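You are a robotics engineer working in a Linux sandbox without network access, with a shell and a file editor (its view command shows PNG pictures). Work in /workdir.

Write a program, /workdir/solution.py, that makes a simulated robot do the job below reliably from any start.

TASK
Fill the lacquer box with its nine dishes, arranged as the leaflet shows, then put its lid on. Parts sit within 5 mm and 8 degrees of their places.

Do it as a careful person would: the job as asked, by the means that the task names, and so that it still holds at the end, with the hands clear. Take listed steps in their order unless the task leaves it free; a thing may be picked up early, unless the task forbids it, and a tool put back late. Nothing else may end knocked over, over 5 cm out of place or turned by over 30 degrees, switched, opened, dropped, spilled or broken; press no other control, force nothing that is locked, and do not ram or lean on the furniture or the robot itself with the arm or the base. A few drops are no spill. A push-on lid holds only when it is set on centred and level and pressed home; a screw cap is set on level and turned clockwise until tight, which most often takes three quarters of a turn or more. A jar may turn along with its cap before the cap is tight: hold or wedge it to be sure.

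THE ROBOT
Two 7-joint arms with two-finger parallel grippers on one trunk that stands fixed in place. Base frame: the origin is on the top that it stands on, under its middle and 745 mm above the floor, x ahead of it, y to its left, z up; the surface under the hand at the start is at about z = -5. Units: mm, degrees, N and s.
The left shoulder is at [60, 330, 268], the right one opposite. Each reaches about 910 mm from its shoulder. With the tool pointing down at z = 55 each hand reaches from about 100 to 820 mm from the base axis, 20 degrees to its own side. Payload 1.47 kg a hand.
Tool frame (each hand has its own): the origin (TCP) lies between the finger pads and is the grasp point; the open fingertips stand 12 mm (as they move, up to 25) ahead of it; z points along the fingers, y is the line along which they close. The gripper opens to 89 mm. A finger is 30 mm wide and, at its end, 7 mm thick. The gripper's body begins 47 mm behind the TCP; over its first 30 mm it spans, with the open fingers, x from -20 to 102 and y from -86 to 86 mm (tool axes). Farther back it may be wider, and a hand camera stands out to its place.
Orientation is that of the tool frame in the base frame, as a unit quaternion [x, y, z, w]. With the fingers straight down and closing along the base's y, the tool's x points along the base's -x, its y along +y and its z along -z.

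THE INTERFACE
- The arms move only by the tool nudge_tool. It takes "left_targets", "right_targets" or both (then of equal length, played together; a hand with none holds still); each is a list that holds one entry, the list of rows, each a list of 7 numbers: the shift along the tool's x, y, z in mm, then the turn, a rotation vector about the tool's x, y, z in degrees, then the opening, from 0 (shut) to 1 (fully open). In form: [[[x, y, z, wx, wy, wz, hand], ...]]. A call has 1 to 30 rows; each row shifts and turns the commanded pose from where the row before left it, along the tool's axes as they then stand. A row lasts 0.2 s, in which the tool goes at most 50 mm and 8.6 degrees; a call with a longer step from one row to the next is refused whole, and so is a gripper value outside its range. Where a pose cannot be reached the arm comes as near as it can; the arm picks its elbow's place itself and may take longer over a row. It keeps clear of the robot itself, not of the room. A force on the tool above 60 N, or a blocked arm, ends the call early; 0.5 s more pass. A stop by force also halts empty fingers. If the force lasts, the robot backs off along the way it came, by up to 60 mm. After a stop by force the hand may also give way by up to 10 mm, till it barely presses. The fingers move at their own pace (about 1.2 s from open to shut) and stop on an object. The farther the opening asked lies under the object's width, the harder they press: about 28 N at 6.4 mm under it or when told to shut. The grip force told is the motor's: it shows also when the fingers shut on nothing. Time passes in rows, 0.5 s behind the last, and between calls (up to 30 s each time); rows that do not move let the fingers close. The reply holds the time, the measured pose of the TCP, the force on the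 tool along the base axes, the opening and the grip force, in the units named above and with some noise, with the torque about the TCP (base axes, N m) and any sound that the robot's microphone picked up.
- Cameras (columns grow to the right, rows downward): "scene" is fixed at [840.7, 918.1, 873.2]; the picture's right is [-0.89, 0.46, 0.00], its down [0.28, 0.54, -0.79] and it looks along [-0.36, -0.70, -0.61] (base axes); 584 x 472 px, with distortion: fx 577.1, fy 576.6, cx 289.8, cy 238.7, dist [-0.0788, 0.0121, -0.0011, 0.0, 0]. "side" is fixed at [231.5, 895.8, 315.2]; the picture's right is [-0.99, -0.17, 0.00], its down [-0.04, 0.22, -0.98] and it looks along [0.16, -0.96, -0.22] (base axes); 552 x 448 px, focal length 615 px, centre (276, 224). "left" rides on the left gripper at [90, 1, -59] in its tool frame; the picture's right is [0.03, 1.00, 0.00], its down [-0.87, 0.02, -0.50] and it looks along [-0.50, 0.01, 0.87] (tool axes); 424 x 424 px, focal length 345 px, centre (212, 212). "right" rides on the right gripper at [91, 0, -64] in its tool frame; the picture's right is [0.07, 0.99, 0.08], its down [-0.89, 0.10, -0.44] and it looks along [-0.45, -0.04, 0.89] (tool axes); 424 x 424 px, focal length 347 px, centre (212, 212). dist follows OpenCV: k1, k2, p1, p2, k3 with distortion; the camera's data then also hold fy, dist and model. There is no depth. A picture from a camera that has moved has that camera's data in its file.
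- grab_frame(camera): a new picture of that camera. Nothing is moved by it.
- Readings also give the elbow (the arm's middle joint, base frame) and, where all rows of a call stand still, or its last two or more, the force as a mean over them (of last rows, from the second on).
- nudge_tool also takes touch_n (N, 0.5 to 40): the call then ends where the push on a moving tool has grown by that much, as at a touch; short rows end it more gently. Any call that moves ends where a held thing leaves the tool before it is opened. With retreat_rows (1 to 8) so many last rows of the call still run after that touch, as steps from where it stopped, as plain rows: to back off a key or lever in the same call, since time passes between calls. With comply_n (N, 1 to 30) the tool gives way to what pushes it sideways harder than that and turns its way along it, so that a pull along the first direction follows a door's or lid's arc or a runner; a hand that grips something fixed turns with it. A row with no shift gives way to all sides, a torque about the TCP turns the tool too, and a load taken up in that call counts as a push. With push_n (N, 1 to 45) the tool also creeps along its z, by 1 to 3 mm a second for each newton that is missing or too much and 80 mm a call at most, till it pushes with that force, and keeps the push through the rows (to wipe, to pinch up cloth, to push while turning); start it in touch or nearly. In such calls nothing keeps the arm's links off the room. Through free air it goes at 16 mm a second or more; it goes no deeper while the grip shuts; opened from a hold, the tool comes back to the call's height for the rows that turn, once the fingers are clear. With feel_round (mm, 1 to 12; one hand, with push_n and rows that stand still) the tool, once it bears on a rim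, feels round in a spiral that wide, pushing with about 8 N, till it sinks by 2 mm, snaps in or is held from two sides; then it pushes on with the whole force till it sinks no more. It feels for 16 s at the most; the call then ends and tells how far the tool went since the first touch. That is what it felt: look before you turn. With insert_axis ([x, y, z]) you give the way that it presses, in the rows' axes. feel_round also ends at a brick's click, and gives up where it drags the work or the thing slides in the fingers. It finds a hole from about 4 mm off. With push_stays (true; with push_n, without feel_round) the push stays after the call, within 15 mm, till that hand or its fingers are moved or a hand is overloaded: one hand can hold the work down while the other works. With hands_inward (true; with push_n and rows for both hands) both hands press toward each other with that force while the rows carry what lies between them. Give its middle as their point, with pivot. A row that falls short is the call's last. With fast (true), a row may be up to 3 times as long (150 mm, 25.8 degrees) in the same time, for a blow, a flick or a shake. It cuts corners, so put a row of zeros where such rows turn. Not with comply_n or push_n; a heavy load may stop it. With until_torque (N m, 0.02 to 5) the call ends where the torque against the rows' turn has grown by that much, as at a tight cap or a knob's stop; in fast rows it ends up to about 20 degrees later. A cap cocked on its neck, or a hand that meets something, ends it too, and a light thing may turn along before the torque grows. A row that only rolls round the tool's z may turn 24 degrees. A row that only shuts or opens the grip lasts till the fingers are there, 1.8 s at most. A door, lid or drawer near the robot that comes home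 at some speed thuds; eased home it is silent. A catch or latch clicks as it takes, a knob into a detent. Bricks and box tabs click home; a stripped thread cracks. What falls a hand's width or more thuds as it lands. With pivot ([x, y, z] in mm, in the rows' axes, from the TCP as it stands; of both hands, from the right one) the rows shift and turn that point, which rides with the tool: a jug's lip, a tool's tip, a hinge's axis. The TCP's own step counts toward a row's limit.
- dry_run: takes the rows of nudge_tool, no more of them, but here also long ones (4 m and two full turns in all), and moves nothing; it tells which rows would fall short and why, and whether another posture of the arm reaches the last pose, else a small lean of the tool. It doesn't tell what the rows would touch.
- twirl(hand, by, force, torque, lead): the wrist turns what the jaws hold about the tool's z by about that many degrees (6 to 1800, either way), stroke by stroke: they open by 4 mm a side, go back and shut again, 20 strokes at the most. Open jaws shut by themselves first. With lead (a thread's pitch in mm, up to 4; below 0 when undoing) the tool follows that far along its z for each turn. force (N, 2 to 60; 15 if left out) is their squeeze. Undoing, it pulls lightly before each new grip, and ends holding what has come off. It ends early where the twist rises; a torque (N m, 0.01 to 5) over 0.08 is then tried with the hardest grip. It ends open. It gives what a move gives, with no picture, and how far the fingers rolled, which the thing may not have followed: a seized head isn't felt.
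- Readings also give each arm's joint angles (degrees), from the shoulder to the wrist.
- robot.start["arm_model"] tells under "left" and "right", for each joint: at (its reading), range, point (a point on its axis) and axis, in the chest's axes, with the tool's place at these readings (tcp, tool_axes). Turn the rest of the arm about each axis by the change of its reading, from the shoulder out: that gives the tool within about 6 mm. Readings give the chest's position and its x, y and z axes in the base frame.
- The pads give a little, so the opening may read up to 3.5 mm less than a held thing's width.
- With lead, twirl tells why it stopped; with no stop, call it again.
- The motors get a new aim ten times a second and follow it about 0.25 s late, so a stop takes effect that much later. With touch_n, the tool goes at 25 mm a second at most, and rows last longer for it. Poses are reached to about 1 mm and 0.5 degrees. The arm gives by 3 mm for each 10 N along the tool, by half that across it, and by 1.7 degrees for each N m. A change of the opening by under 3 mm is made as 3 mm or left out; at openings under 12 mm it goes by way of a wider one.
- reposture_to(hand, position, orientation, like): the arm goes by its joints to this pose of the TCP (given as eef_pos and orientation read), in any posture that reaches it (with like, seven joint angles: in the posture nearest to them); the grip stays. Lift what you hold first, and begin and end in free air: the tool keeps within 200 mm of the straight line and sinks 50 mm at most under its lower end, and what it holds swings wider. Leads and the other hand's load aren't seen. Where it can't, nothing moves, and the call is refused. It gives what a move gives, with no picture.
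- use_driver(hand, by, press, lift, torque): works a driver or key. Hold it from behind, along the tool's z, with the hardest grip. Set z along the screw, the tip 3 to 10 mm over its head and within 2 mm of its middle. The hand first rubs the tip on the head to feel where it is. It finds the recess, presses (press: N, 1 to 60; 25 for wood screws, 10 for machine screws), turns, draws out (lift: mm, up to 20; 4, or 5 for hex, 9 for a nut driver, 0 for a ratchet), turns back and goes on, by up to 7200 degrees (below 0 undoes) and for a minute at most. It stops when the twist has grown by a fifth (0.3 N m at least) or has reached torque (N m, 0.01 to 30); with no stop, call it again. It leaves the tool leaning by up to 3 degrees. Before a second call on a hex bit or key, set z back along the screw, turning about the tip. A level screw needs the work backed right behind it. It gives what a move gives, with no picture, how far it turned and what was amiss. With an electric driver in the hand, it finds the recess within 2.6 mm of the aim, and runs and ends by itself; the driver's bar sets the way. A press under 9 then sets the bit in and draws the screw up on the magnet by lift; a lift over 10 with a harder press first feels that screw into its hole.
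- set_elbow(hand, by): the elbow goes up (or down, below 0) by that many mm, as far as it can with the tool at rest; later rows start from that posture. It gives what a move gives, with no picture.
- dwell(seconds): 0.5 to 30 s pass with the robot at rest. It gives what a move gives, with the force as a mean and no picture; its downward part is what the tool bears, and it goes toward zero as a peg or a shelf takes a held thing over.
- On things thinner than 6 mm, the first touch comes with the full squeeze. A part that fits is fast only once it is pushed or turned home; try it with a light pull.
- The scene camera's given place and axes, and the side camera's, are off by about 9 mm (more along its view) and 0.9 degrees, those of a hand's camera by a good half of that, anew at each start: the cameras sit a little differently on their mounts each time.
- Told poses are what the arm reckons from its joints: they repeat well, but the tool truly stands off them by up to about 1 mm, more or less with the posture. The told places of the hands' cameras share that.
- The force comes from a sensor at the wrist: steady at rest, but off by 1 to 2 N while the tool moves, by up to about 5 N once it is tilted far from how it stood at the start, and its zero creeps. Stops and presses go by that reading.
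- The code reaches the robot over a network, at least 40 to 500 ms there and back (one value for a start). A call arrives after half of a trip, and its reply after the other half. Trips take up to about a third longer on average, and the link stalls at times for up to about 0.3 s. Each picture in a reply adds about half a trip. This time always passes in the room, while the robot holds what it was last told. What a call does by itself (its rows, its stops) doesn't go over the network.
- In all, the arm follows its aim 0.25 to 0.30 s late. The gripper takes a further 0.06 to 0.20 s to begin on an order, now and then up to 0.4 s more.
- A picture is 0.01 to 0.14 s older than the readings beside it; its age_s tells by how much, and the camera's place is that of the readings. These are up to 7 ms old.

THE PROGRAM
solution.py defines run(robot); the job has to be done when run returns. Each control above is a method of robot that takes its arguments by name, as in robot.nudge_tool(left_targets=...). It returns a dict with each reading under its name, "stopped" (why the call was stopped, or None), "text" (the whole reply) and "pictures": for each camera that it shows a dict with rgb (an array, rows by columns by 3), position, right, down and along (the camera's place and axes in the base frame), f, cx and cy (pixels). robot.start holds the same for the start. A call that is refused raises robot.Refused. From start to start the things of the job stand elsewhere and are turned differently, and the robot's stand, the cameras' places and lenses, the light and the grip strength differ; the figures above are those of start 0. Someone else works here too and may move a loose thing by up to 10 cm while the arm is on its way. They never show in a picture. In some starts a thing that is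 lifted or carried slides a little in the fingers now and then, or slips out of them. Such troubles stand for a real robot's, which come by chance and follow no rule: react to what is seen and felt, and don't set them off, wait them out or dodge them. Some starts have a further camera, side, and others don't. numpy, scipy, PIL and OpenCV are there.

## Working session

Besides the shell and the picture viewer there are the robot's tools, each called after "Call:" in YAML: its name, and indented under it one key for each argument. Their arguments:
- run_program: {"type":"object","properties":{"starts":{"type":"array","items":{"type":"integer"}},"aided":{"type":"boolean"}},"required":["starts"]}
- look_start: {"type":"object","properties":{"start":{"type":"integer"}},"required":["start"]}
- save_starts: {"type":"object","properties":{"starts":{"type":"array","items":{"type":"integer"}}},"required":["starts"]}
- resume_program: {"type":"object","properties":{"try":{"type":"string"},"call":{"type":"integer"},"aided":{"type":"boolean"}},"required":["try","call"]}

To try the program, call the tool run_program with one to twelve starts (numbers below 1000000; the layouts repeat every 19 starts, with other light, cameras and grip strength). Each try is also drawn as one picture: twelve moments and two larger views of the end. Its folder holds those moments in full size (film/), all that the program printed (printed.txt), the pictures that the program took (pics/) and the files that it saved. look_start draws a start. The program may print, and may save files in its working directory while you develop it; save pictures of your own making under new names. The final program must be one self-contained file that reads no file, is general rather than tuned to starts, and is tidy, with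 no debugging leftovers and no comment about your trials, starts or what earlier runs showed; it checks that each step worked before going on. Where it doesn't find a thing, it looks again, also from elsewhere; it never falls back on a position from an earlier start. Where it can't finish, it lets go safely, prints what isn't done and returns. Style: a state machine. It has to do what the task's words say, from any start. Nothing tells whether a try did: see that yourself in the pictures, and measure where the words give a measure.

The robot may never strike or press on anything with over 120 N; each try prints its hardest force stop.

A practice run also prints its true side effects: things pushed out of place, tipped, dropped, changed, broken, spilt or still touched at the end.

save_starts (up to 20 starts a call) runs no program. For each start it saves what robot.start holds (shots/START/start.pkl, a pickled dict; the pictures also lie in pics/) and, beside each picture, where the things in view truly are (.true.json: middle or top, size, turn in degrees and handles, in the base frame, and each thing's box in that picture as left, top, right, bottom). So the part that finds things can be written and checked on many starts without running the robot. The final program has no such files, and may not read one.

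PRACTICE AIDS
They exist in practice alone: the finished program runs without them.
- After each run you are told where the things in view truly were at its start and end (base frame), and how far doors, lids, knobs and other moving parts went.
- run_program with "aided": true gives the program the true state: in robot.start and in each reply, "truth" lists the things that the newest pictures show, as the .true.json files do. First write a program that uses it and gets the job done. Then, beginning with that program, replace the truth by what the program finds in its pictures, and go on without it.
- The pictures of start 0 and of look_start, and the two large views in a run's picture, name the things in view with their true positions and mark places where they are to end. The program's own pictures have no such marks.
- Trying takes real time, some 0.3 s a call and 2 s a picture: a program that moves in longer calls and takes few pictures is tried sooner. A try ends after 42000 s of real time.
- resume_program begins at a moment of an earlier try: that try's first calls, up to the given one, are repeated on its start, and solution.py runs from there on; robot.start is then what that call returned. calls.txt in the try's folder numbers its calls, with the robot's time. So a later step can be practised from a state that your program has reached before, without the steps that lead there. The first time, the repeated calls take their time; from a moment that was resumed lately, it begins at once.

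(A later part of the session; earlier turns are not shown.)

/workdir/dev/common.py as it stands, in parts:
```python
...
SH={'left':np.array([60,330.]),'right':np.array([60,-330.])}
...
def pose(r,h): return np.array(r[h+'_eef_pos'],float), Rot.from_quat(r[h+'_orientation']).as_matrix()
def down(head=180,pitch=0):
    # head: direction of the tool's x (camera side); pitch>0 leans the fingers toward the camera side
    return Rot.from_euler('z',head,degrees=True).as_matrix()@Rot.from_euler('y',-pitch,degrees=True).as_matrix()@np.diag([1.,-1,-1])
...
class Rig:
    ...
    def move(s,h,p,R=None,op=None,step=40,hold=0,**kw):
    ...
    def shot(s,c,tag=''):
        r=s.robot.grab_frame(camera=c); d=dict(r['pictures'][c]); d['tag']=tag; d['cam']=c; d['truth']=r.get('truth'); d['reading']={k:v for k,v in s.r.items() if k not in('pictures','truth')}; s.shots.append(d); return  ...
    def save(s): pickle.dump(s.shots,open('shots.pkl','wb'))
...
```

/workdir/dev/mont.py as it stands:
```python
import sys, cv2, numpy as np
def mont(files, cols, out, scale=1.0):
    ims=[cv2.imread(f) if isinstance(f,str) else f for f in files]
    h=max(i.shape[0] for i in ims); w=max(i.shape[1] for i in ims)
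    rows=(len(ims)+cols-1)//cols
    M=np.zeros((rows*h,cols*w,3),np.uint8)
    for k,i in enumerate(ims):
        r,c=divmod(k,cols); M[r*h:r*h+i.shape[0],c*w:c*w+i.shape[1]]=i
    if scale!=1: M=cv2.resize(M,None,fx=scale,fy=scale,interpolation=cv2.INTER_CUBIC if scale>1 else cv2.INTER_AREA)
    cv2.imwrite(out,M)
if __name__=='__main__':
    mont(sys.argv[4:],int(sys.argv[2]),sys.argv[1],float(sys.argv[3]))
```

View /workdir/view/a.png

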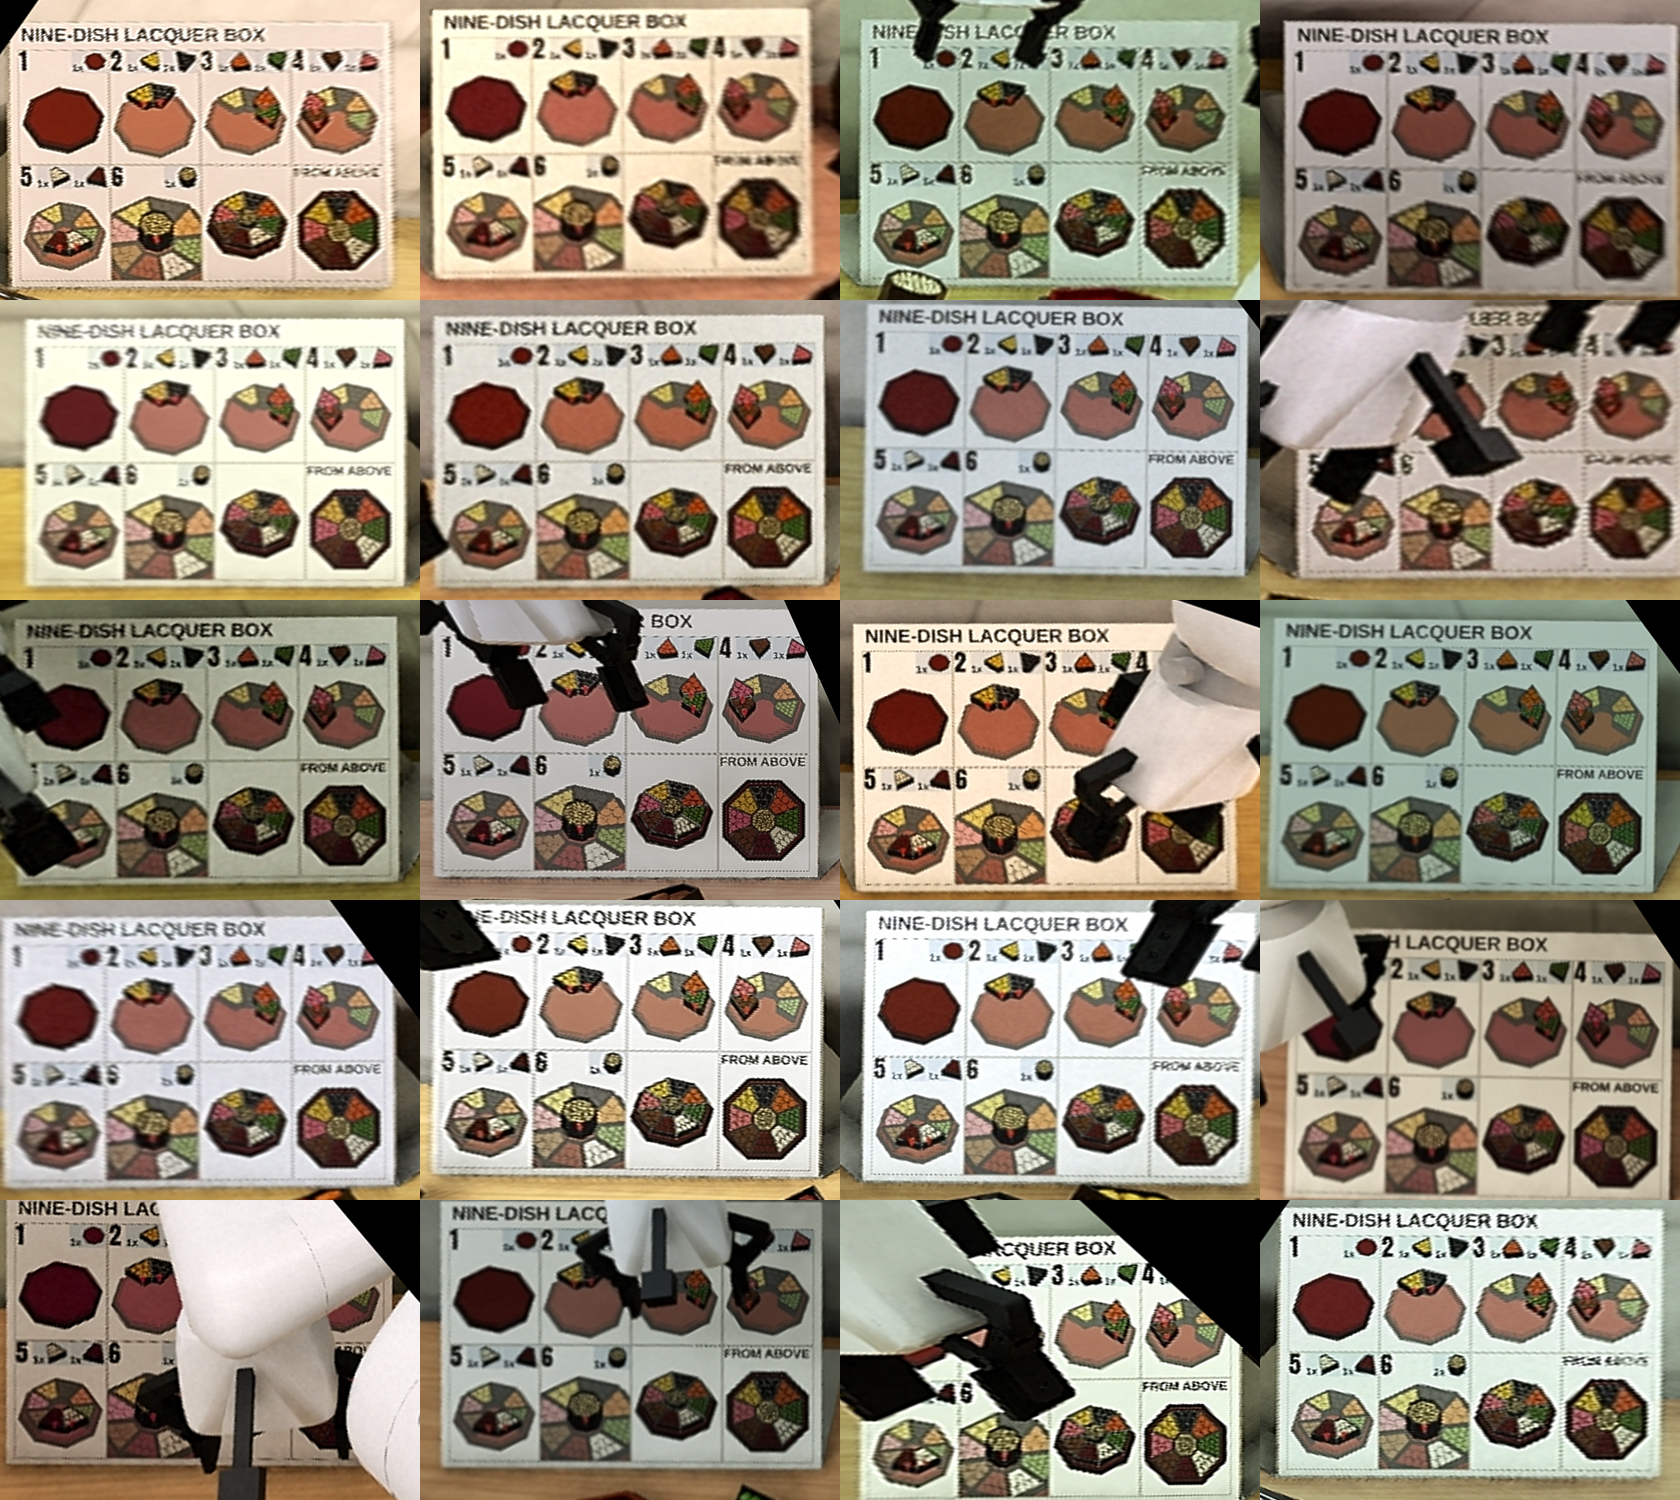

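```bash
cd /workdir; cat dev/common.py > solution.py; cat >> solution.py <<'E'
def run(robot):
    g=Rig(robot)
    h='left'
    def at(r,a,z): return [60+r*np.cos(np.radians(a)),330+r*np.sin(np.radians(a)),z]
    def dry(p,R):
        p0,R0=pose(g.r,h)
        print('   dry',robot.dry_run(**{h+'_targets':[[[*map(float,R0.T@(np.array(p)-p0)),*map(float,Rot.from_matrix(R0.T@R).as_rotvec(degrees=True)),.85]]]})['text'])
    a=45
    for rel in (0,-70,70):
        g.move(h,at(320,a,130),down(a+rel),op=.85)
        for r in (240,200,170,140,125):
            dry(at(r,a,110),down(a+rel))
            g.move(h,at(r,a,110),down(a+rel),step=20)
            if r<=200:
                dry(at(r,a,35),down(a+rel))
                g.move(h,at(r,a,35),down(a+rel),step=20)
                if r==140: g.shot('scene'); print(g.r['text'].split('\n')[-4:])
                g.move(h,at(r,a,110),down(a+rel),step=20)
    g.move(h,at(320,a,130),down(a))
    a=-70
    g.move(h,at(400,-20,200),down(a))
    g.move('right',[300,-600,300],down(0))
    g.move(h,at(500,a,130),down(a))
    for r in (680,700,710,720,735):
        print(r)
        dry(at(r,a,110),down(a)); dry(at(r,a,35),down(a))
    g.save()
E
```

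```text
(no output)
```

Call:
run_program:
  starts: [13]

```text
start 13: the program ran to its end; ended at 77 s after 86 calls; force stops 0; side effects: none; picture: runs/005_start13/film.png
truly, at the start (base frame, mm): lacquer box base middle [402.0, -23.0, 7.0], turned -92.0 degrees; jujube dish middle [518.0, -303.0, 12.0], turned 76.0 degrees; rice puff dish middle [179.0, 80.0, 12.0], turned -158.0 degrees; ginkgo nut dish middle [312.0, -422.0, 12.0], turned -55.0 degrees; dried apricot dish middle [405.0, -312.0, 12.0], turned 2.0 degrees; black sesame sweet dish middle [558.0, 146.0, 12.0], turned -161.0 degrees; pine pollen sweet dish middle [450.0, -201.0, 12.0], turned -102.0 degrees; berry sweet dish middle [207.0, -114.0, 12.0], turned 175.0 degrees; walnut dish middle [428.0, 131.0, 12.0], turned 14.0 degrees; pine nut cup middle [293.0, -221.0, 20.0], turned 15.0 degrees; lacquer box lid middle [506.0, 326.0, 37.0], turned 28.0 degrees; lacquer box leaflet middle [709.0, -26.0, 123.0], turned -91.0 degrees; shed crock middle [693.0, -557.0, 75.0], turned -132.0 degrees
truly, at the end (base frame, mm): lacquer box base middle [402.0, -23.0, 7.0], turned -92.0 degrees; jujube dish middle [518.0, -303.0, 12.0], turned 76.0 degrees; rice puff dish middle [179.0, 80.0, 12.0], turned -158.0 degrees; ginkgo nut dish middle [312.0, -422.0, 12.0], turned -55.0 degrees; dried apricot dish middle [405.0, -312.0, 12.0], turned 2.0 degrees; black sesame sweet dish middle [558.0, 146.0, 12.0], turned -161.0 degrees; pine pollen sweet dish middle [450.0, -201.0, 12.0], turned -102.0 degrees; berry sweet dish middle [207.0, -114.0, 12.0], turned 175.0 degrees; walnut dish middle [428.0, 131.0, 12.0], turned 14.0 degrees; pine nut cup middle [293.0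, -221.0, 20.0], turned 15.0 degrees; lacquer box lid middle [506.0, 326.0, 37.0], turned 28.0 degrees
ft joints allow a turn about the tool's z of: [130.0, 0.0]", 'chest position: [-0.1, -0.0, 268.0]', 'chest axes: [[1.0, 0.0, 0.0], [0.0, 1.0, 0.0], [0.0, 0.0, 1.0]]']
move left [159. 429. 110.] err [ 2.4  2.1 -1.5] [-0.25  0.03  0.16] None t 57.6 F [0.1, 0.0, -0.2] gap 75.9 0.1 [0, -106, -53, 180, -52, 106, 115]
   dry left hand would fall short: row 1 (row 1: the arm would meet the robot's body; short by 18.0 mm and 0.0 degrees; no clear posture reaches the last pose from here; it does with the tool turned by [-6.0, 14.0, 0.0] degrees about the base axes)
move left [148.4 418.4 110. ] err [13.  12.7 -1.5] [-0.25  0.03  0.16] None t 58.5 F [0.1, 0.2, -0.1] gap 75.9 0.0 [0, -106, -53, 180, -52, 106, 115]
   dry left hand would fall short: row 1 (row 1: the arm would meet the robot's body; short by 76.0 mm and 0.0 degrees; no clear posture reaches the last pose from here)
move left [148.4 418.4  35. ] err [13.  12.7 73.5] [-0.25  0.03  0.16] None t 59.4 F [0.1, 0.0, -0.1] gap 75.9 0.1 [0, -106, -53, 180, -52, 106, 115]
move left [148.4 418.4 110. ] err [13.  12.7 -1.5] [-0.25  0.03  0.16] None t 60.2 F [0.0, 0.2, -0.2] gap 75.9 0.0 [0, -106, -53, 180, -52, 106, 115]
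move left [286.3 556.3 130. ] err [-0.3  0.1 -0.1] [-0.19  0.17  0.03] None t 62.7 F [-0.1, 0.3, -0.5] gap 75.9 0.1 [40, -88, -69, 147, -71, 99, 55]
move left [435.9 193.2 200. ] err [-0.5 -0.9 -0.5] [ 0.   0.  -0.3] None t 66.3 F [-0.4, -0.4, -0.4] gap 75.9 0.1 [117, -74, -67, 127, -63, 97, 0]
move right [ 300. -600.  300.] err [-0.1 -0.3 -0.3] [-0.11  0.11 -0.11] None t 71.6 F [0.3, 0.0, 0.2] gap 88.8 0.1 [15, -38, -47, 125, -27, 83, -22]
move left [ 231.  -139.8  130. ] err [ 1.4 -0.3 -0.9] [ 0.19 -0.13 -0.05] None t 76.0 F [0.0, 0.0, -0.4] gap 75.9 0.0 [104, 15, -36, 118, 12, 50, -8]
680
   dry every row is in reach
   dry every row is in reach
700
   dry every row is in reach
   dry every row is in reach
710
   dry every row is in reach
   dry every row is in reach
720
   dry every row is in reach
   dry every row is in reach
735
   dry left hand would fall short: row 1 (row 1: the arm is stretched; short by 17.0 mm and 0.0 degrees; no clear posture reaches the last pose from here; it does with the tool turned by [-14.0, -5.0, 0.0] degrees about the base axes)
   dry left hand would fall short: row 1 (row 1: the arm is stretched; short by 10.0 mm and 0.0 degrees; no clear posture reaches the last pose from here; it does with the tool turned by [-14.0, -5.0, 0.0] degrees about the base axes)
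```

```bash
cd /workdir; head -64 runs/005_start13/printed.txt | sed -e 's/ F \[.*\] gap [0-9.]* [0-9.]*//' | cut -c1-260
```

```text
move left [286.3 556.3 130. ] err [ 0.  -0.5 -1.7] [-0.19  0.17 -0.23] None t 6.4 [-24, -21, -20, 155, -10, 46, 8]
   dry every row is in reach
move left [229.7 499.7 110. ] err [ 0.8  0.1 -0.7] [ 0.04 -0.11  0.18] None t 8.1 [-30, -39, -17, 170, -15, 48, 11]
   dry every row is in reach
move left [201.4 471.4 110. ] err [ 0.1  0.4 -0.3] [ 0.19 -0.17  0.18] None t 9.4 [-32, -54, -16, 177, -15, 56, 11]
   dry every row is in reach
move left [201.4 471.4  35. ] err [ 0.2 -0.5 -0.1] [-0.15  0.06 -0.44] None t 10.8 [-23, -34, -36, 181, -37, 33, 22]
move left [201.4 471.4 110. ] err [-0.4 -0.3  0.9] [ 0.13 -0.32  0.13] None t 12.3 [-22, -58, -28, 176, -27, 60, 20]
   dry every row is in reach
move left [180.2 450.2 110. ] err [ 0.6  0.5 -0.1] [0.12 0.3  0.18] None t 13.3 [-26, -69, -26, 180, -26, 69, 19]
   dry every row is in reach
move left [180.2 450.2  35. ] err [ 0.2  0.1 -0.7] [-0.33  1.1   0.18] None t 16.1 [0, -115, -93, 181, -93, 116, 46]
move left [180.2 450.2 110. ] err [  0.2   0.2 -75.7] [-0.33  1.1   0.18] None t 16.9 [0, -115, -93, 181, -93, 116, 46]
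   dry left hand would fall short: row 1 (row 1: joint 2, 4 at its end (1 is at the shoulder); short by 75.0 mm and 2.0 degrees; another posture of the arm reaches the last pose)
move left [159. 429. 110.] err [-0.3  0.   0. ] [ 0.11  0.04 -0.08] None t 18.6 [3, -112, -54, 180, -54, 112, 48]
   dry left hand would fall short: row 1 (row 1: joint 2, 4 at its end (1 is at the shoulder); short by 64.0 mm and 0.0 degrees; another posture of the arm reaches the last pose)
move left [159. 429.  35.] err [ 0.1  0.8 64.2] [-0.04  0.11 -0.23] None t 19.5 [2, -115, -59, 181, -59, 115, 48]
['right_elbow: [103.0, -496.9, 510.8]', "left joints allow a turn about the tool's z of: [60.0, -60.0]", 'chest position: [-0.1, -0.0, 268.0]', 'chest axes: [[1.0, 0.0, 0.0], [0.0, 1.0, 0.0], [0.0, 0.0, 1.0]]']
move left [159. 429. 110.] err [ 0.   0.1 -0.7] [ 0.06  0.15 -0.08] None t 20.4 [4, -113, -55, 180, -55, 113, 49]
   dry left hand would fall short: row 1 (row 1: joint 2, 4 at its end (1 is at the shoulder); short by 5.0 mm and 0.0 degrees; another posture of the arm reaches the last pose)
move left [148.4 418.4 110. ] err [3.2 3.3 1.5] [-0.15  0.06 -0.23] None t 21.4 [1, -115, -52, 181, -51, 115, 47]
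   dry left hand would fall short: row 1 (row 1: joint 2, 4 at its end (1 is at the shoulder); short by 75.0 mm and 0.0 degrees; no clear posture reaches the last pose from here; it does with the tool turned by [-15.0, 0.0, 0.0] degrees about the base axes)
move left [148.4 418.4  35. ] err [ 3.3  3.6 74.5] [-0.36 -0.03 -0.23] None t 22.3 [1, -116, -53, 181, -52, 115, 47]
move left [148.4 418.4 110. ] err [2.4 3.2 0.6] [-0.47  0.55 -0.23] None t 23.1 [1, -115, -52, 181, -51, 115, 47]
move left [286.3 556.3 130. ] err [0.1 0.9 0.2] [ 0.2  -0.16  0.18] None t 25.5 [42, -93, -68, 147, -73, 103, -13]
   dry every row is in reach
move left [229.7 499.7 110. ] err [-0.1 -1.2  0.8] [-0.11  0.02  0.29] None t 27.2 [26, -95, -66, 163, -69, 102, -14]
   dry every row is in reach
move left [201.4 471.4 110. ] err [-0.5  0.7 -0.5] [ 0.09 -0.14 -0.18] None t 28.2 [16, -98, -62, 170, -64, 102, -17]
   dry every row is in reach
move left [201.4 471.4  35. ] err [ 0.1 -0.1  0.7] [-0.11  0.02 -0.18] None t 29.8 [9, -96, -86, 175, -86, 96, -20]
move left [201.4 471.4 110. ] err [ 0.1 -0.5  0.3] [ 0.09 -0.14  0.18] None t 31.2 [17, -99, -62, 170, -64, 103, -16]
   dry every row is in reach
move left [180.2 450.2 110. ] err [ 0.5  0.1 -0.9] [0.07 0.34 0.18] None t 32.5 [8, -100, -58, 175, -58, 103, -20]
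   dry left hand would fall short: row 1 (row 1: joint 2, 4 at its end (1 is at the shoulder); short by 9.0 mm and 0.0 degrees; another posture of the arm reaches the last pose)
move left [180.2 450.2  35. ] err [ 0.7  0.3 12.4] [-0.14 -0.09 -0.29] None t 34.0 [0, -115, -87, 181, -87, 115, -23]
move left [180.2 450.2 110. ] err [-0.2 -0.3  1.1] [ 0.22 -0.05  0.18] None t 35.4 [10, -104, -58, 175, -59, 106, -18]
   dry left hand would fall short: row 1 (row 1: the arm would meet the robot's body; short by 7.0 mm and 0.0 degrees; no clear posture reaches the last pose from here; it does with the tool turned by [-14.0, -5.0, 0.0] degrees about the base axes)
move left [159. 429. 110.] err [4.8 4.3 0.2] [ 0.11 -0.02  0.18] None t 36.5 [0, -105, -52, 180, -53, 105, -24]
   dry left hand would fall short: row 1 (row 1: the arm would meet the robot's body; short by 75.0 mm and 0.0 degrees; no clear posture reaches the last pose from here; it does with the tool turned by [-14.0, 6.0, 0.0] degrees about the base axes)
move left [159. 429.  35.] err [ 4.9  4.5 75.1] [0.   0.   0.18] None t 37.3 [0, -105, -53, 179, -53, 105, -24]
['right_elbow: [102.8, -495.9, 511.1]', "left joints allow a turn about the tool's z of: [0.0, -140.0]", 'chest position: [-0.1, -0.0, 268.0]', 'chest axes: [[1.0, 0.0, 0.0], [0.0, 1.0, 0.0], [0.0, 0.0, 1.0]]']
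move left [159. 429. 110.] err [4.9 4.4 0.1] [0.   0.   0.18] None t 38.2 [0, -105, -53, 179, -53, 105, -24]
   dry left hand would fall short: row 1 (row 1: the arm would meet the robot's body; short by 22.0 mm and 0.0 degrees; no clear posture reaches the last pose from here; it does with the tool turned by [-27.0, 13.0, 0.0] degrees about the base axes)
move left [148.4 418.4 110. ] err [15.5 15.   0.1] [0.   0.   0.18] None t 39.1 [0, -105, -53, 179, -53, 105, -24]
   dry left hand would fall short: row 1 (row 1: the arm would meet the robot's body; short by 78.0 mm and 0.0 degrees; no clear posture reaches the last pose from here)
move left [148.4 418.4  35. ] err [15.5 15.1 75.1] [0.   0.   0.18] None t 39.9 [0, -105, -53, 179, -53, 105, -24]
move left [148.4 418.4 110. ] err [15.5 15.1  0.1] [0.   0.   0.18] None t 40.8 [0, -105, -53, 179, -53, 105, -24]
move left [286.3 556.3 130. ] err [-0.7  0.1 -0.9] [0.03 0.25 0.  ] None t 45.0 [21, -46, -64, 151, -47, 62, 107]
   dry every row is in reach
move left [229.7 499.7 110. ] err [ 0.6 -0.5 -0.2] [-0.22 -0.13 -0.25] None t 46.6 [5, -59, -55, 166, -49, 67, 108]
   dry every row is in reach
move left [201.4 471.4 110. ] err [0.1 0.3 0.3] [ 0.25 -0.03  0.32] None t 47.9 [-3, -70, -49, 173, -47, 74, 107]
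   dry every row is in reach
move left [201.4 471.4  35. ] err [-0.6 -0.3  0.1] [-0.45  0.15 -0.25] None t 49.4 [-1, -52, -69, 177, -66, 53, 110]
move left [201.4 471.4 110. ] err [-0.2 -1.2 -0.2] [ 0.35 -0.09 -0.25] None t 50.8 [-3, -70, -48, 174, -47, 74, 106]
   dry every row is in reach
move left [180.2 450.2 110. ] err [0.9 1.  0.5] [-0.16 -0.04  0.16] None t 51.8 [-10, -79, -44, 178, -44, 80, 104]
   dry left hand would fall short: row 1 (row 1: joint 2, 4 at its end (1 is at the shoulder); short by 12.0 mm and 0.0 degrees; another posture of the arm reaches the last pose)
move left [180.2 450.2  35. ] err [ 0.3 -0.1 11.1] [-0.16 -0.04  0.32] None t 53.4 [0, -115, -88, 181, -87, 115, 116]
move left [180.2 450.2 110. ] err [ 0.2 -0.1  0.4] [ 0.38  0.17 -0.35] None t 54.8 [10, -104, -58, 175, -60, 106, 121]
   dry every row is in reach
move left [159. 429. 110.] err [ 2.4  2.2 -0.3] [-0.1   0.06  0.16] None t 55.9 [0, -106, -52, 180, -52, 106, 115]
   dry left hand would fall short: row 1 (row 1: the arm would meet the robot's body; short by 75.0 mm and 0.0 degrees; no clear posture reaches the last pose from here; it does with the tool turned by [-6.0, 14.0, 0.0] degrees about the base axes)
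```

```bash
cd /workdir; cat > dev/kin.py <<'E'
import numpy as np, cv2
from scipy.spatial.transform import Rotation as Rot
class Chain:
    def __init__(s,m,chest):
        s.at=np.array(m['at']); s.lo,s.hi=np.array(m['range']).T; s.pt=np.array(m['point'])+chest
        s.ax=np.array(m['axis']); s.ax/=np.linalg.norm(s.ax,axis=1)[:,None]; s.tcp=np.array(m['tcp'])+chest; s.R0=np.array(m['tool_axes']).T
        s.side=np.sign(s.ax[0,2])
    def fk(s,q):
        R=np.eye(3);t=np.zeros(3);P=[];A=[]
        for p,a,d in zip(s.pt,s.ax,np.radians(q-s.at)):
            P.append(R@p+t);A.append(R@a); R=R@cv2.Rodrigues(a*d)[0]; t=P[-1]-R@p
        return R@s.tcp+t,R@s.R0,np.array(P),np.array(A)
    def pen(s,q):
        w=np.array([0,0,1/30,0,1/120,0,0]); m=np.array([25,25,25,14,25,25,25.])
        over=np.maximum(0,q-(s.hi-m))+np.minimum(0,q-(s.lo+m)); b=3/m*(over!=0)
        return ((w*q)**2+(b*over)**2).sum(), w*w*q+b*b*over, w*w+b*b
    def ik(s,p,R,q):
        q=np.array(q,float)
        for it in range(60):
            t,Q,P,A=s.fk(q); e=np.r_[p-t,200*cv2.Rodrigues(R@Q.T)[0].ravel()]
            J=np.radians(np.vstack([np.cross(A,t-P).T,200*A.T])); c,g,H=s.pen(q)
            d=np.linalg.solve(J.T@J+np.diag(H+1e-3+1e-4*(e@e)),J.T@e-g)
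            d*=min(1,20/abs(d).max()); q=np.clip(q+d,s.lo+1,s.hi-1)
            if abs(d).max()<.2: break
        return q,np.linalg.norm(e),c,it
    def all(s,p,R):
        d=p-s.pt[0]; a=np.degrees(np.arctan2(d[1],d[0])); rel=np.degrees(np.arctan2(R[0,1],-R[1,1]))-a
        out=[]
        for j5,j6 in((0,50),(140,-25),(-140,-25)):
            out.append(s.ik(p,R,[s.side*a,0,0,140,j5,j6,(-s.side*rel-j5+180)%360-180]))
        return out
E
cat > dev/t.py <<'E'
import sys; sys.path.insert(0,'dev')
from kin import *; from common import *
st=pickle.load(open('shots/0/start.pkl','rb'))
for h in('left',):
  C=Chain(st['arm_model'][h],np.array(st['chest position']))
  for r in (125,150,180,210,240,300):
    for z in (40,130):
      for rel in(0,80):
        p=np.r_[SH[h]+[r,0],z]
        print(r,z,rel,' | '.join(f'{q.round().astype(int).tolist()} e{e:.0f} c{c:.1f}' for q,e,c,it in C.all(p,down(rel)) if e<2))
S=pickle.load(open('runs/004_start0/shots.pkl','rb'))
for s in S[::6]:
    h=s['cam'];C=Chain(st['arm_model'][h],np.array(st['chest position'])); t,R,_,_=C.fk(np.array(s['reading'][h+'_joint angles'])); p,Q=pose(s['reading'],h); print((t-p).round(1),Rot.from_matrix(R@Q.T).as_rotvec(degrees=True).round(2))
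E
python3 dev/t.py
```

```text
125 40 0 [53, -19, -39, 170, 154, -28, -140] e0 c3.9 | [-53, -19, 39, 170, -154, -28, 140] e0 c3.9
125 40 80 [53, -19, -39, 170, 154, -28, -60] e0 c3.9 | [-53, -19, 39, 170, -154, -28, -140] e0 c3.9
125 130 0 [59, -44, -34, 166, 152, -57, -130] e0 c3.0 | [-59, -45, 34, 166, -152, -57, 130] e0 c3.0
125 130 80 [59, -45, -34, 166, 152, -57, -50] e0 c3.0 | [-59, -45, 34, 166, -152, -57, -150] e0 c3.0
150 40 0 [64, -16, -51, 165, 152, -28, -141] e0 c4.6 | [-64, -16, 51, 165, -152, -28, 141] e0 c4.6
150 40 80 [64, -16, -51, 165, 152, -28, -61] e0 c4.6 | [-64, -16, 51, 165, -152, -28, -139] e0 c4.6
150 130 0 [59, -37, -38, 161, 152, -53, -136] e0 c3.3 | [-59, -37, 38, 161, -152, -53, 136] e0 c3.3
150 130 80 [59, -37, -38, 161, 152, -53, -56] e0 c3.3 | [-59, -37, 38, 161, -152, -53, -144] e0 c3.3
180 40 0 [83, -14, -71, 160, 150, -28, -141] e0 c7.1 | [-83, -14, 71, 160, -150, -28, 141] e0 c7.1
180 40 80 [83, -14, -71, 160, 150, -28, -61] e0 c7.1 | [-83, -14, 71, 160, -150, -28, -139] e0 c7.1
180 130 0 [0, -64, 0, 178, 0, 66, 0] e0 c5.4 | [62, -31, -45, 155, 152, -51, -140] e0 c3.9 | [-62, -31, 45, 155, -152, -51, 140] e0 c3.9
180 130 80 [0, -64, 0, 178, 0, 66, 80] e0 c5.4 | [62, -31, -45, 155, 152, -51, -60] e0 c3.9 | [-62, -31, 45, 155, -152, -51, -140] e0 c3.9
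210 40 0 [-77, 12, 86, 153, 154, -29, -147] e0 c10.2 | [77, 12, -86, 153, -154, -29, 147] e0 c10.2
210 40 80 
210 130 0 [0, -52, 0, 173, 0, 58, 0] e0 c1.9 | [69, -26, -54, 150, 152, -50, -143] e0 c4.9 | [-69, -26, 54, 150, -152, -50, 143] e0 c4.9
210 130 80 [0, -52, 0, 173, 0, 58, 80] e0 c1.9 | [69, -26, -54, 150, 152, -50, -63] e0 c4.9 | [-69, -26, 54, 150, -152, -50, -137] e0 c4.9
240 40 0 [0, -21, 0, 175, 0, 26, 0] e0 c2.9 | [-57, 13, 65, 147, 155, -30, -151] e0 c6.8 | [57, 13, -65, 147, -155, -30, 151] e0 c6.8
240 40 80 [0, -21, 0, 175, 0, 26, 80] e0 c2.9 | [-56, 13, 64, 147, 156, -30, -72] e0 c6.8 | [56, 13, -64, 147, -156, -30, -128] e0 c6.8
240 130 0 [0, -42, 0, 169, 0, 53, 0] e0 c0.2 | [81, -24, -66, 144, 151, -50, -144] e0 c6.5 | [-81, -24, 66, 144, -151, -50, 144] e0 c6.5
240 130 80 [0, -42, 0, 169, 0, 53, 80] e0 c0.2 | [81, -24, -66, 144, 151, -50, -64] e0 c6.5 | [-81, -24, 66, 144, -151, -50, -136] e0 c6.5
300 40 0 [0, -8, 0, 163, 0, 25, 0] e0 c0.0 | [-38, 20, 47, 134, 153, -34, -151] e0 c4.2 | [38, 20, -47, 134, -153, -34, 151] e0 c4.2
300 40 80 [0, -8, 0, 163, 0, 25, 80] e0 c0.0 | [-37, 20, 45, 134, 154, -34, -72] e0 c4.2 | [37, 20, -45, 134, -154, -34, -128] e0 c4.2
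300 130 0 [0, -25, 0, 159, 0, 47, 0] e1 c0.0 | [-73, 20, 85, 131, 154, -50, -151] e0 c9.9 | [73, 20, -85, 131, -154, -50, 151] e0 c9.9
300 130 80 [0, -25, 0, 159, 0, 47, 80] e1 c0.0
[-0. -0. -0.] [-0.02  0.07 -0.13]
[-0.2 -0.6 -0.4] [-0.02  0.03  0.03]
[-0.3  0.2  0.1] [ 0.18  0.03 -0.05]
[-0.2  0.2 -0.3] [-0.1   0.    0.02]
[0.  0.5 0.1] [-0.   -0.04  0.1 ]
[-0.4 -0.4 -0.5] [ 0.03 -0.01 -0.16]
```

```bash
cd /workdir; cat dev/common.py dev/kin.py > solution.py; cat >> solution.py <<'E'
def run(robot):
    g=Rig(robot)
    h='left'
    C=Chain(robot.start['arm_model'][h],np.array(robot.start['chest position']))
    def at(r,a,z): return np.array([60+r*np.cos(np.radians(a)),330+r*np.sin(np.radians(a)),z])
    def rp(p,R):
        q=min([o for o in C.all(np.array(p,float),R) if o[1]<2],key=lambda o:o[2])[0]
        try:
            g.r=robot.reposture_to(hand=h,position=list(map(float,p)),orientation=Rot.from_matrix(R).as_quat().tolist(),like=q.tolist())
            print('repost',q.round().astype(int).tolist(),[int(v) for v in g.r[h+'_joint angles']],(pose(g.r,h)[0]-p).round(1),g.r['time'],g.r['stopped'],[k for k in g.r if not k.startswith(('left_','right_','chest'))])
        except robot.Refused as e: print('REFUSED',q.round(),e)
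    a=45
    for r,rel in ((140,0),(170,-70),(150,70),(205,40),(240,100)):
        rp(at(320,a,250),down(a+rel)); g.move(h,at(320,a,250),op=.85)
        rp(at(r,a,200),down(a+rel))
        g.move(h,at(r,a,110),down(a+rel),step=20)
        g.move(h,at(r,a,35),down(a+rel),step=20); g.shot('scene')
        g.move(h,at(r,a,110),down(a+rel),step=20)
        g.move(h,at(300,a,110),down(a+rel),step=20)
        g.move(h,at(300,-30,110),down(-30+rel),step=20)
        g.move(h,at(560,-45,110),down(-45-rel),step=20)
        g.move(h,at(560,-45,50),down(-45-rel),step=20)
        g.move(h,at(500,-45,250),down(-45-rel))
    g.save()
E
```

```text
(no output)
```

Call:
run_program:
  starts: [13]

```text
start 13: the program ran to its end; ended at 127 s after 60 calls; force stops 0; side effects: none; picture: runs/006_start13/film.png
truly, at the start (base frame, mm): lacquer box base middle [402.0, -23.0, 7.0], turned -92.0 degrees; jujube dish middle [518.0, -303.0, 12.0], turned 76.0 degrees; rice puff dish middle [179.0, 80.0, 12.0], turned -158.0 degrees; ginkgo nut dish middle [312.0, -422.0, 12.0], turned -55.0 degrees; dried apricot dish middle [405.0, -312.0, 12.0], turned 2.0 degrees; black sesame sweet dish middle [558.0, 146.0, 12.0], turned -161.0 degrees; pine pollen sweet dish middle [450.0, -201.0, 12.0], turned -102.0 degrees; berry sweet dish middle [207.0, -114.0, 12.0], turned 175.0 degrees; walnut dish middle [428.0, 131.0, 12.0], turned 14.0 degrees; pine nut cup middle [293.0, -221.0, 20.0], turned 15.0 degrees; lacquer box lid middle [506.0, 326.0, 37.0], turned 28.0 degrees; lacquer box leaflet middle [709.0, -26.0, 123.0], turned -91.0 degrees; shed crock middle [693.0, -557.0, 75.0], turned -132.0 degrees
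truly, at the end (base frame, mm): lacquer box base middle [402.0, -23.0, 7.0], turned -92.0 degrees; jujube dish middle [518.0, -303.0, 12.0], turned 76.0 degrees; rice puff dish middle [179.0, 80.0, 12.0], turned -158.0 degrees; ginkgo nut dish middle [312.0, -422.0, 12.0], turned -55.0 degrees; dried apricot dish middle [405.0, -312.0, 12.0], turned 2.0 degrees; black sesame sweet dish middle [558.0, 146.0, 12.0], turned -161.0 degrees; pine pollen sweet dish middle [450.0, -201.0, 12.0], turned -102.0 degrees; berry sweet dish middle [207.0, -114.0, 12.0], turned 175.0 degrees; walnut dish middle [428.0, 131.0, 12.0], turned 14.0 degrees; pine nut cup middle [293.0, -221.0, 20.0], turned 15.0 degrees; lacquer box lid middle [506.0, 326.0, 37.0], turned 28.0 degrees; lacquer box leaflet middle [709.0, -26.0, 123.0], turned -91.0 degrees; shed crock middle [693.0, -557.0, 75.0], turned -132.0 degrees
 0.0] gap 75.9 0.1 [-32, -29, -21, 180, -22, 29, 53]
move left [205. 475. 110.] err [-0.4 -0.7  0.2] [ 0.24 -0.09  0.22] None t 89.0 F [0.1, 0.0, -0.3] gap 75.9 0.1 [-31, -53, -17, 176, -17, 56, 52]
move left [272.1 542.1 110. ] err [ 0.7  0.7 -0.5] [-0.16  0.01 -0.27] None t 90.6 F [0.1, -0.1, 0.0] gap 75.9 0.0 [-24, -23, -22, 159, -12, 42, 49]
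move left [319.8 180.  110. ] err [-0.  -0.6 -0.4] [ 0.49 -0.3   0.1 ] None t 95.0 F [0.3, 0.0, -0.3] gap 75.9 0.1 [25, -22, 5, 160, 2, 42, 38]
move left [456. -66. 110.] err [0.4 0.9 1.3] [-0.08  0.08  0.19] None t 98.7 F [0.2, 0.3, -0.2] gap 75.9 0.0 [33, 24, 13, 104, -6, 51, -35]
move left [456. -66.  50.] err [ 0.3 -0.9  0.1] [-0.25  0.07 -0.22] None t 100.0 F [0.1, 0.1, -0.2] gap 75.9 0.0 [35, 30, 10, 106, -7, 43, -35]
move left [413.6 -23.6 250. ] err [-0.6  1.2  0. ] [ 0.01 -0.16  0.27] None t 101.9 F [0.1, 0.2, -0.1] gap 75.9 0.0 [31, 4, 13, 107, -1, 67, -38]
repost [-45, -30, 0, 141, 0, 69, 100] [-44, -30, 0, 141, 0, 69, 100] [0.1 0.2 0.3] 105.4 None ['stopped', 'text', 'time', 'pictures']
move left [286.3 556.3 250. ] err [0.1 0.1 0.1] [ 0.    0.   -0.11] None t 106.3 F [0.2, 0.0, -0.4] gap 75.9 0.1 [-44, -30, 0, 141, 0, 69, 100]
repost [-45, -48, 0, 160, 0, 68, 100] [-44, -48, 0, 160, 0, 68, 100] [ 0.3 -0.1  0.5] 107.5 None ['stopped', 'text', 'time', 'pictures']
move left [229.7 499.7 110. ] err [-0.5 -0.3 -0.5] [-0.07  0.14  0.09] None t 109.1 F [0.2, 0.1, 0.2] gap 75.9 0.0 [-44, -38, 0, 170, 0, 47, 100]
move left [229.7 499.7  35. ] err [ 0.8 -0.4  0.2] [-0.07  0.14  0.09] None t 110.5 F [0.0, 0.1, -0.2] gap 75.9 0.0 [-44, -19, 0, 174, 0, 24, 100]
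move left [229.7 499.7 110. ] err [-1.   0.4  0.1] [ 0.18 -0.18 -0.38] None t 112.0 F [-0.2, -0.2, 0.1] gap 75.9 0.0 [-45, -39, 0, 171, 0, 47, 99]
move left [272.1 542.1 110. ] err [ 0.6  0.2 -0.2] [ 0.22 -0.07  0.09] None t 113.5 F [0.1, -0.2, 0.1] gap 75.9 0.0 [-45, -22, 0, 160, 0, 41, 100]
move left [319.8 180.  110. ] err [ 0.3 -0.5  2.6] [-0.09 -0.07  0.05] None t 118.0 F [0.1, 0.2, 0.0] gap 75.9 0.0 [4, -25, 27, 159, 16, 44, 87]
move left [456. -66. 110.] err [0.1 0.8 0.5] [-0.07  0.22  0.28] None t 124.0 F [0.2, 0.2, -0.1] gap 75.9 0.0 [14, 29, 35, 103, -20, 53, -86]
move left [456. -66.  50.] err [ 1.  -0.4  0.9] [-0.18 -0.18 -0.09] None t 125.5 F [0.2, 0.2, 0.2] gap 75.9 0.0 [16, 34, 31, 105, -24, 46, -83]
move left [413.6 -23.6 250. ] err [-1.3  0.2 -1.2] [-0.4  -0.25 -0.09] None t 127.3 F [0.0, 0.3, -0.5] gap 75.9 0.0 [5, 6, 41, 108, -4, 67, -96]
```

```bash
cd /workdir; head -48 runs/006_start13/printed.txt | sed -e 's/ F \[[^]]*\] gap [0-9.]* [0-9.]*//' | cut -c1-260; python3 dev/mont.py view/a.png 3 1 $(ls runs/006_start13/pics/*scene.png | sed -n 2,4p)
```

```text
repost [-45, -31, 0, 141, 0, 69, 0] [-44, -30, 0, 141, 0, 69, 0] [-0.9  0.2 -0.4] 3.8 None ['stopped', 'text', 'time', 'pictures']
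move left [286.3 556.3 250. ] err [0.7 0.  0.5] [ 0.57  0.11 -0.15] None t 5.1 [-44, -30, 0, 141, 0, 68, 0]
repost [-45, -80, 0, 170, 0, 90, 0] [-43, -79, 0, 170, 0, 89, 0] [ 0.4 -0.1  0. ] 6.9 None ['stopped', 'text', 'time', 'pictures']
move left [159. 429. 110.] err [-0.7 -0.2  0. ] [-0.26  0.02  0.28] None t 8.8 [-2, -106, -51, 181, -50, 105, 43]
move left [159. 429.  35.] err [ 0.   1.1 64.4] [-0.19  0.17  0.39] None t 9.6 [2, -115, -59, 181, -59, 115, 49]
move left [159. 429. 110.] err [-0.3 -0.8 -0.3] [-0.04  0.11 -0.23] None t 10.5 [4, -113, -54, 180, -54, 114, 49]
move left [272.1 542.1 110. ] err [ 0.8  1.4 -0.1] [-0.03  0.36 -0.08] None t 12.9 [34, -82, -71, 152, -70, 91, 53]
move left [319.8 180.  110. ] err [ 0.6 -0.9 -1.1] [ 0.49 -0.37  0.2 ] None t 17.3 [103, -67, -71, 154, -63, 77, 49]
move left [456. -66. 110.] err [0.9 0.9 2.6] [-0.3  -0.12  0.08] None t 21.8 [166, -63, -97, 99, -64, 78, 37]
move left [456. -66.  50.] err [-0.3 -0.6 -0.8] [-0.11  0.04 -0.03] None t 24.0 [168, -67, -103, 101, -69, 72, 38]
move left [413.6 -23.6 250. ] err [0.4 0.5 0.3] [-0.15 -0.06 -0.03] None t 25.9 [154, -53, -79, 103, -52, 90, 36]
repost [-45, -31, 0, 141, 0, 69, -70] [-44, -30, 0, 141, 0, 68, -69] [ 0.3 -0.2  0.2] 30.7 None ['stopped', 'text', 'time', 'pictures']
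move left [286.3 556.3 250. ] err [0.2 0.  0. ] [0.02 0.11 0.  ] None t 31.5 [-44, -30, 0, 141, 0, 68, -69]
repost [-45, -69, 0, 168, 0, 82, -70] [-42, -70, -1, 168, -1, 81, -68] [-0.  -0.3 -0.3] 33.0 None ['stopped', 'text', 'time', 'pictures']
move left [180.2 450.2 110. ] err [-0.1  0.2  0.6] [-0.22  0.05 -0.07] None t 34.8 [-31, -68, -19, 181, -19, 67, -56]
move left [180.2 450.2  35. ] err [ 0.2  0.1 13.5] [-0.22  0.05 -0.07] None t 36.4 [0, -114, -87, 181, -86, 114, -23]
move left [180.2 450.2 110. ] err [ 0.6 -0.7 -0.2] [ 0.14  0.09 -0.07] None t 37.9 [9, -103, -58, 175, -59, 105, -19]
move left [272.1 542.1 110. ] err [-0.7  0.6 -0.1] [-0.06  0.25 -0.07] None t 39.9 [34, -83, -71, 153, -70, 92, -16]
move left [319.8 180.  110. ] err [ 2.   0.2 -0.7] [ 0.32 -0.03  0.18] None t 44.3 [103, -67, -71, 154, -63, 78, -21]
move left [456. -66. 110.] err [ 0.6 -0.2  0.9] [-0.14  0.09  0.29] None t 48.1 [172, -46, -114, 101, -46, 64, 99]
move left [456. -66.  50.] err [0.  0.6 0.2] [-0.2  -0.16  0.07] None t 49.6 [175, -50, -119, 103, -52, 58, 102]
move left [413.6 -23.6 250. ] err [-0.4 -0.3 -0.1] [ 0.1  -0.45 -0.29] None t 51.4 [151, -31, -91, 105, -32, 75, 93]
repost [-45, -30, 0, 141, 0, 69, 70] [-44, -30, 0, 141, 0, 69, 70] [ 0.4 -0.3  0.1] 56.0 None ['stopped', 'text', 'time', 'pictures']
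move left [286.3 556.3 250. ] err [-0.9  0.4  0.3] [ 0.16  0.04 -0.  ] None t 56.8 [-44, -30, 0, 141, 0, 69, 70]
REFUSED [-45. -76.  -0. 169.   0.  87.  70.] it found no way there; nothing moved
move left [166.1 436.1 110. ] err [ 0.1 -0.2 -0.4] [-0.03 -0.25  0.  ] None t 60.6 [-8, -94, -46, 181, -46, 93, 107]
move left [166.1 436.1  35. ] err [ 1.5  0.6 48. ] [-0.29  0.18  0.07] None t 61.6 [2, -115, -68, 181, -68, 115, 119]
move left [166.1 436.1 110. ] err [-0.1 -0.3 -0.2] [0.06 0.1  0.  ] None t 62.8 [5, -109, -55, 178, -56, 109, 119]
move left [272.1 542.1 110. ] err [ 0.4 -0.2 -0.6] [-0.16 -0.04  0.  ] None t 65.0 [34, -84, -71, 153, -71, 93, 124]
move left [319.8 180.  110. ] err [-0.6  0.3 -0.5] [ 0.19 -0.18 -0.12] None t 69.4 [103, -69, -71, 154, -64, 79, 119]
move left [456. -66. 110.] err [ 0.9  0.2 -0.1] [ 0.07  0.32 -0.  ] None t 74.2 [166, -77, -87, 98, -76, 91, -29]
move left [456. -66.  50.] err [-1.  -0.7  0. ] [-0.19 -0.12 -0.  ] None t 75.5 [166, -80, -93, 101, -81, 85, -28]
move left [413.6 -23.6 250. ] err [-0.4  0.7  0.5] [-0.29 -0.18 -0.  ] None t 77.5 [158, -68, -71, 102, -64, 101, -27]
repost [-45, -31, 0, 141, 0, 69, 40] [-44, -30, 0, 141, 0, 69, 40] [-0.5 -0.6  0.1] 82.3 None ['stopped', 'text', 'time', 'pictures']
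move left [286.3 556.3 250. ] err [0.6 0.9 0.3] [ 0.   -0.    0.41] None t 83.1 [-44, -30, 0, 141, 0, 69, 40]
repost [-45, -58, 0, 164, 0, 74, 40] [-44, -58, 0, 164, 0, 74, 40] [-0.2 -0.2  0. ] 84.5 None ['stopped', 'text', 'time', 'pictures']
move left [205. 475. 110.] err [-0.1 -0.3  0.6] [-0.09 -0.24 -0.27] None t 86.1 [-44, -51, -1, 176, -1, 54, 40]
move left [205. 475.  35.] err [-0.2  0.1 -0.5] [-0.23  0.42  0.06] None t 87.5 [-32, -29, -21, 180, -22, 29, 53]
move left [205. 475. 110.] err [-0.4 -0.7  0.2] [ 0.24 -0.09  0.22] None t 89.0 [-31, -53, -17, 176, -17, 56, 52]
move left [272.1 542.1 110. ] err [ 0.7  0.7 -0.5] [-0.16  0.01 -0.27] None t 90.6 [-24, -23, -22, 159, -12, 42, 49]
move left [319.8 180.  110. ] err [-0.  -0.6 -0.4] [ 0.49 -0.3   0.1 ] None t 95.0 [25, -22, 5, 160, 2, 42, 38]
move left [456. -66. 110.] err [0.4 0.9 1.3] [-0.08  0.08  0.19] None t 98.7 [33, 24, 13, 104, -6, 51, -35]
move left [456. -66.  50.] err [ 0.3 -0.9  0.1] [-0.25  0.07 -0.22] None t 100.0 [35, 30, 10, 106, -7, 43, -35]
move left [413.6 -23.6 250. ] err [-0.6  1.2  0. ] [ 0.01 -0.16  0.27] None t 101.9 [31, 4, 13, 107, -1, 67, -38]
repost [-45, -30, 0, 141, 0, 69, 100] [-44, -30, 0, 141, 0, 69, 100] [0.1 0.2 0.3] 105.4 None ['stopped', 'text', 'time', 'pictures']
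move left [286.3 556.3 250. ] err [0.1 0.1 0.1] [ 0.    0.   -0.11] None t 106.3 [-44, -30, 0, 141, 0, 69, 100]
repost [-45, -48, 0, 160, 0, 68, 100] [-44, -48, 0, 160, 0, 68, 100] [ 0.3 -0.1  0.5] 107.5 None ['stopped', 'text', 'time', 'pictures']
move left [229.7 499.7 110. ] err [-0.5 -0.3 -0.5] [-0.07  0.14  0.09] None t 109.1 [-44, -38, 0, 170, 0, 47, 100]
```

View /workdir/view/a.png

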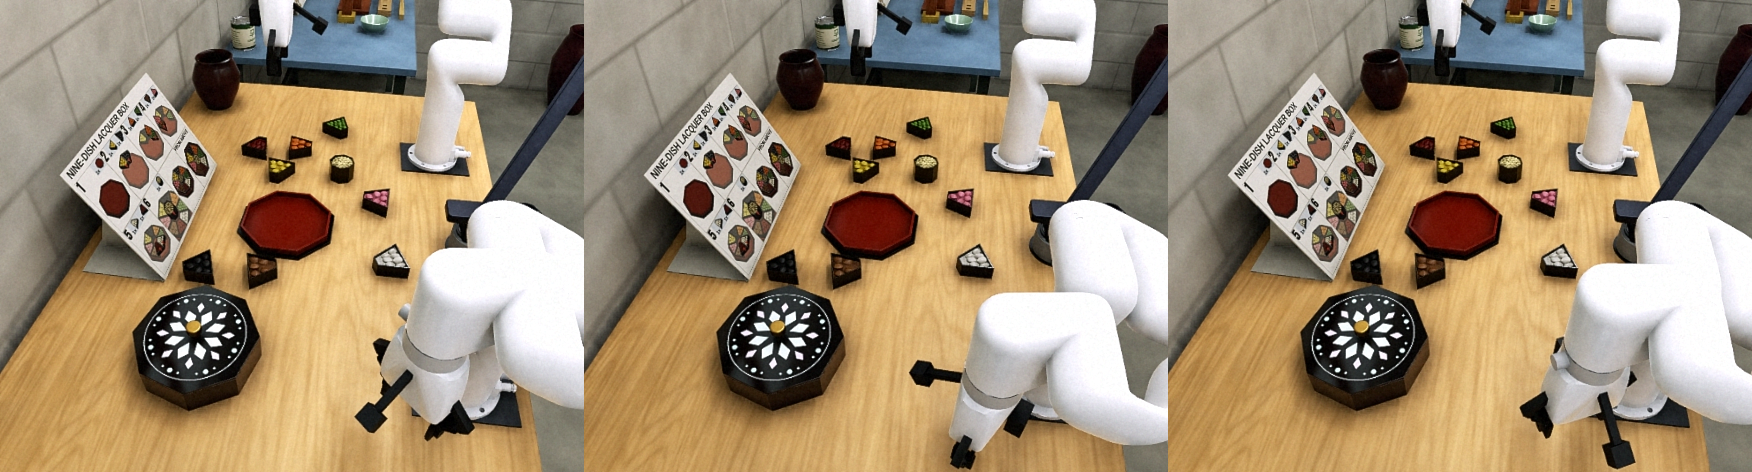

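```bash
cd /workdir; python3 - <<'E'
s=open('solution.py').read()
s=s.replace("def rp(p,R):","def rp(p,R,k=0):").replace("q=min([o for o in C.all(np.array(p,float),R) if o[1]<2],key=lambda o:o[2])[0]","q=C.all(np.array(p,float),R)[k][0]")
s=s.replace("for r,rel in ((140,0),(170,-70),(150,70),(205,40),(240,100)):","for r,rel,k in ((140,0,1),(170,-70,2),(150,70,1),(205,40,1),(140,0,2),(145,-90,2),(125,10,1)):").replace("rp(at(r,a,200),down(a+rel))","rp(at(max(r,180),a,150),down(a+rel),k)")
s=s.replace("        g.move(h,at(560,-45,50),down(-45-rel),step=20)\n","").replace("    g.save()\n","    print('.'*2500)\n")
open('solution.py','w').write(s)
E
```

```text
(no output)
```

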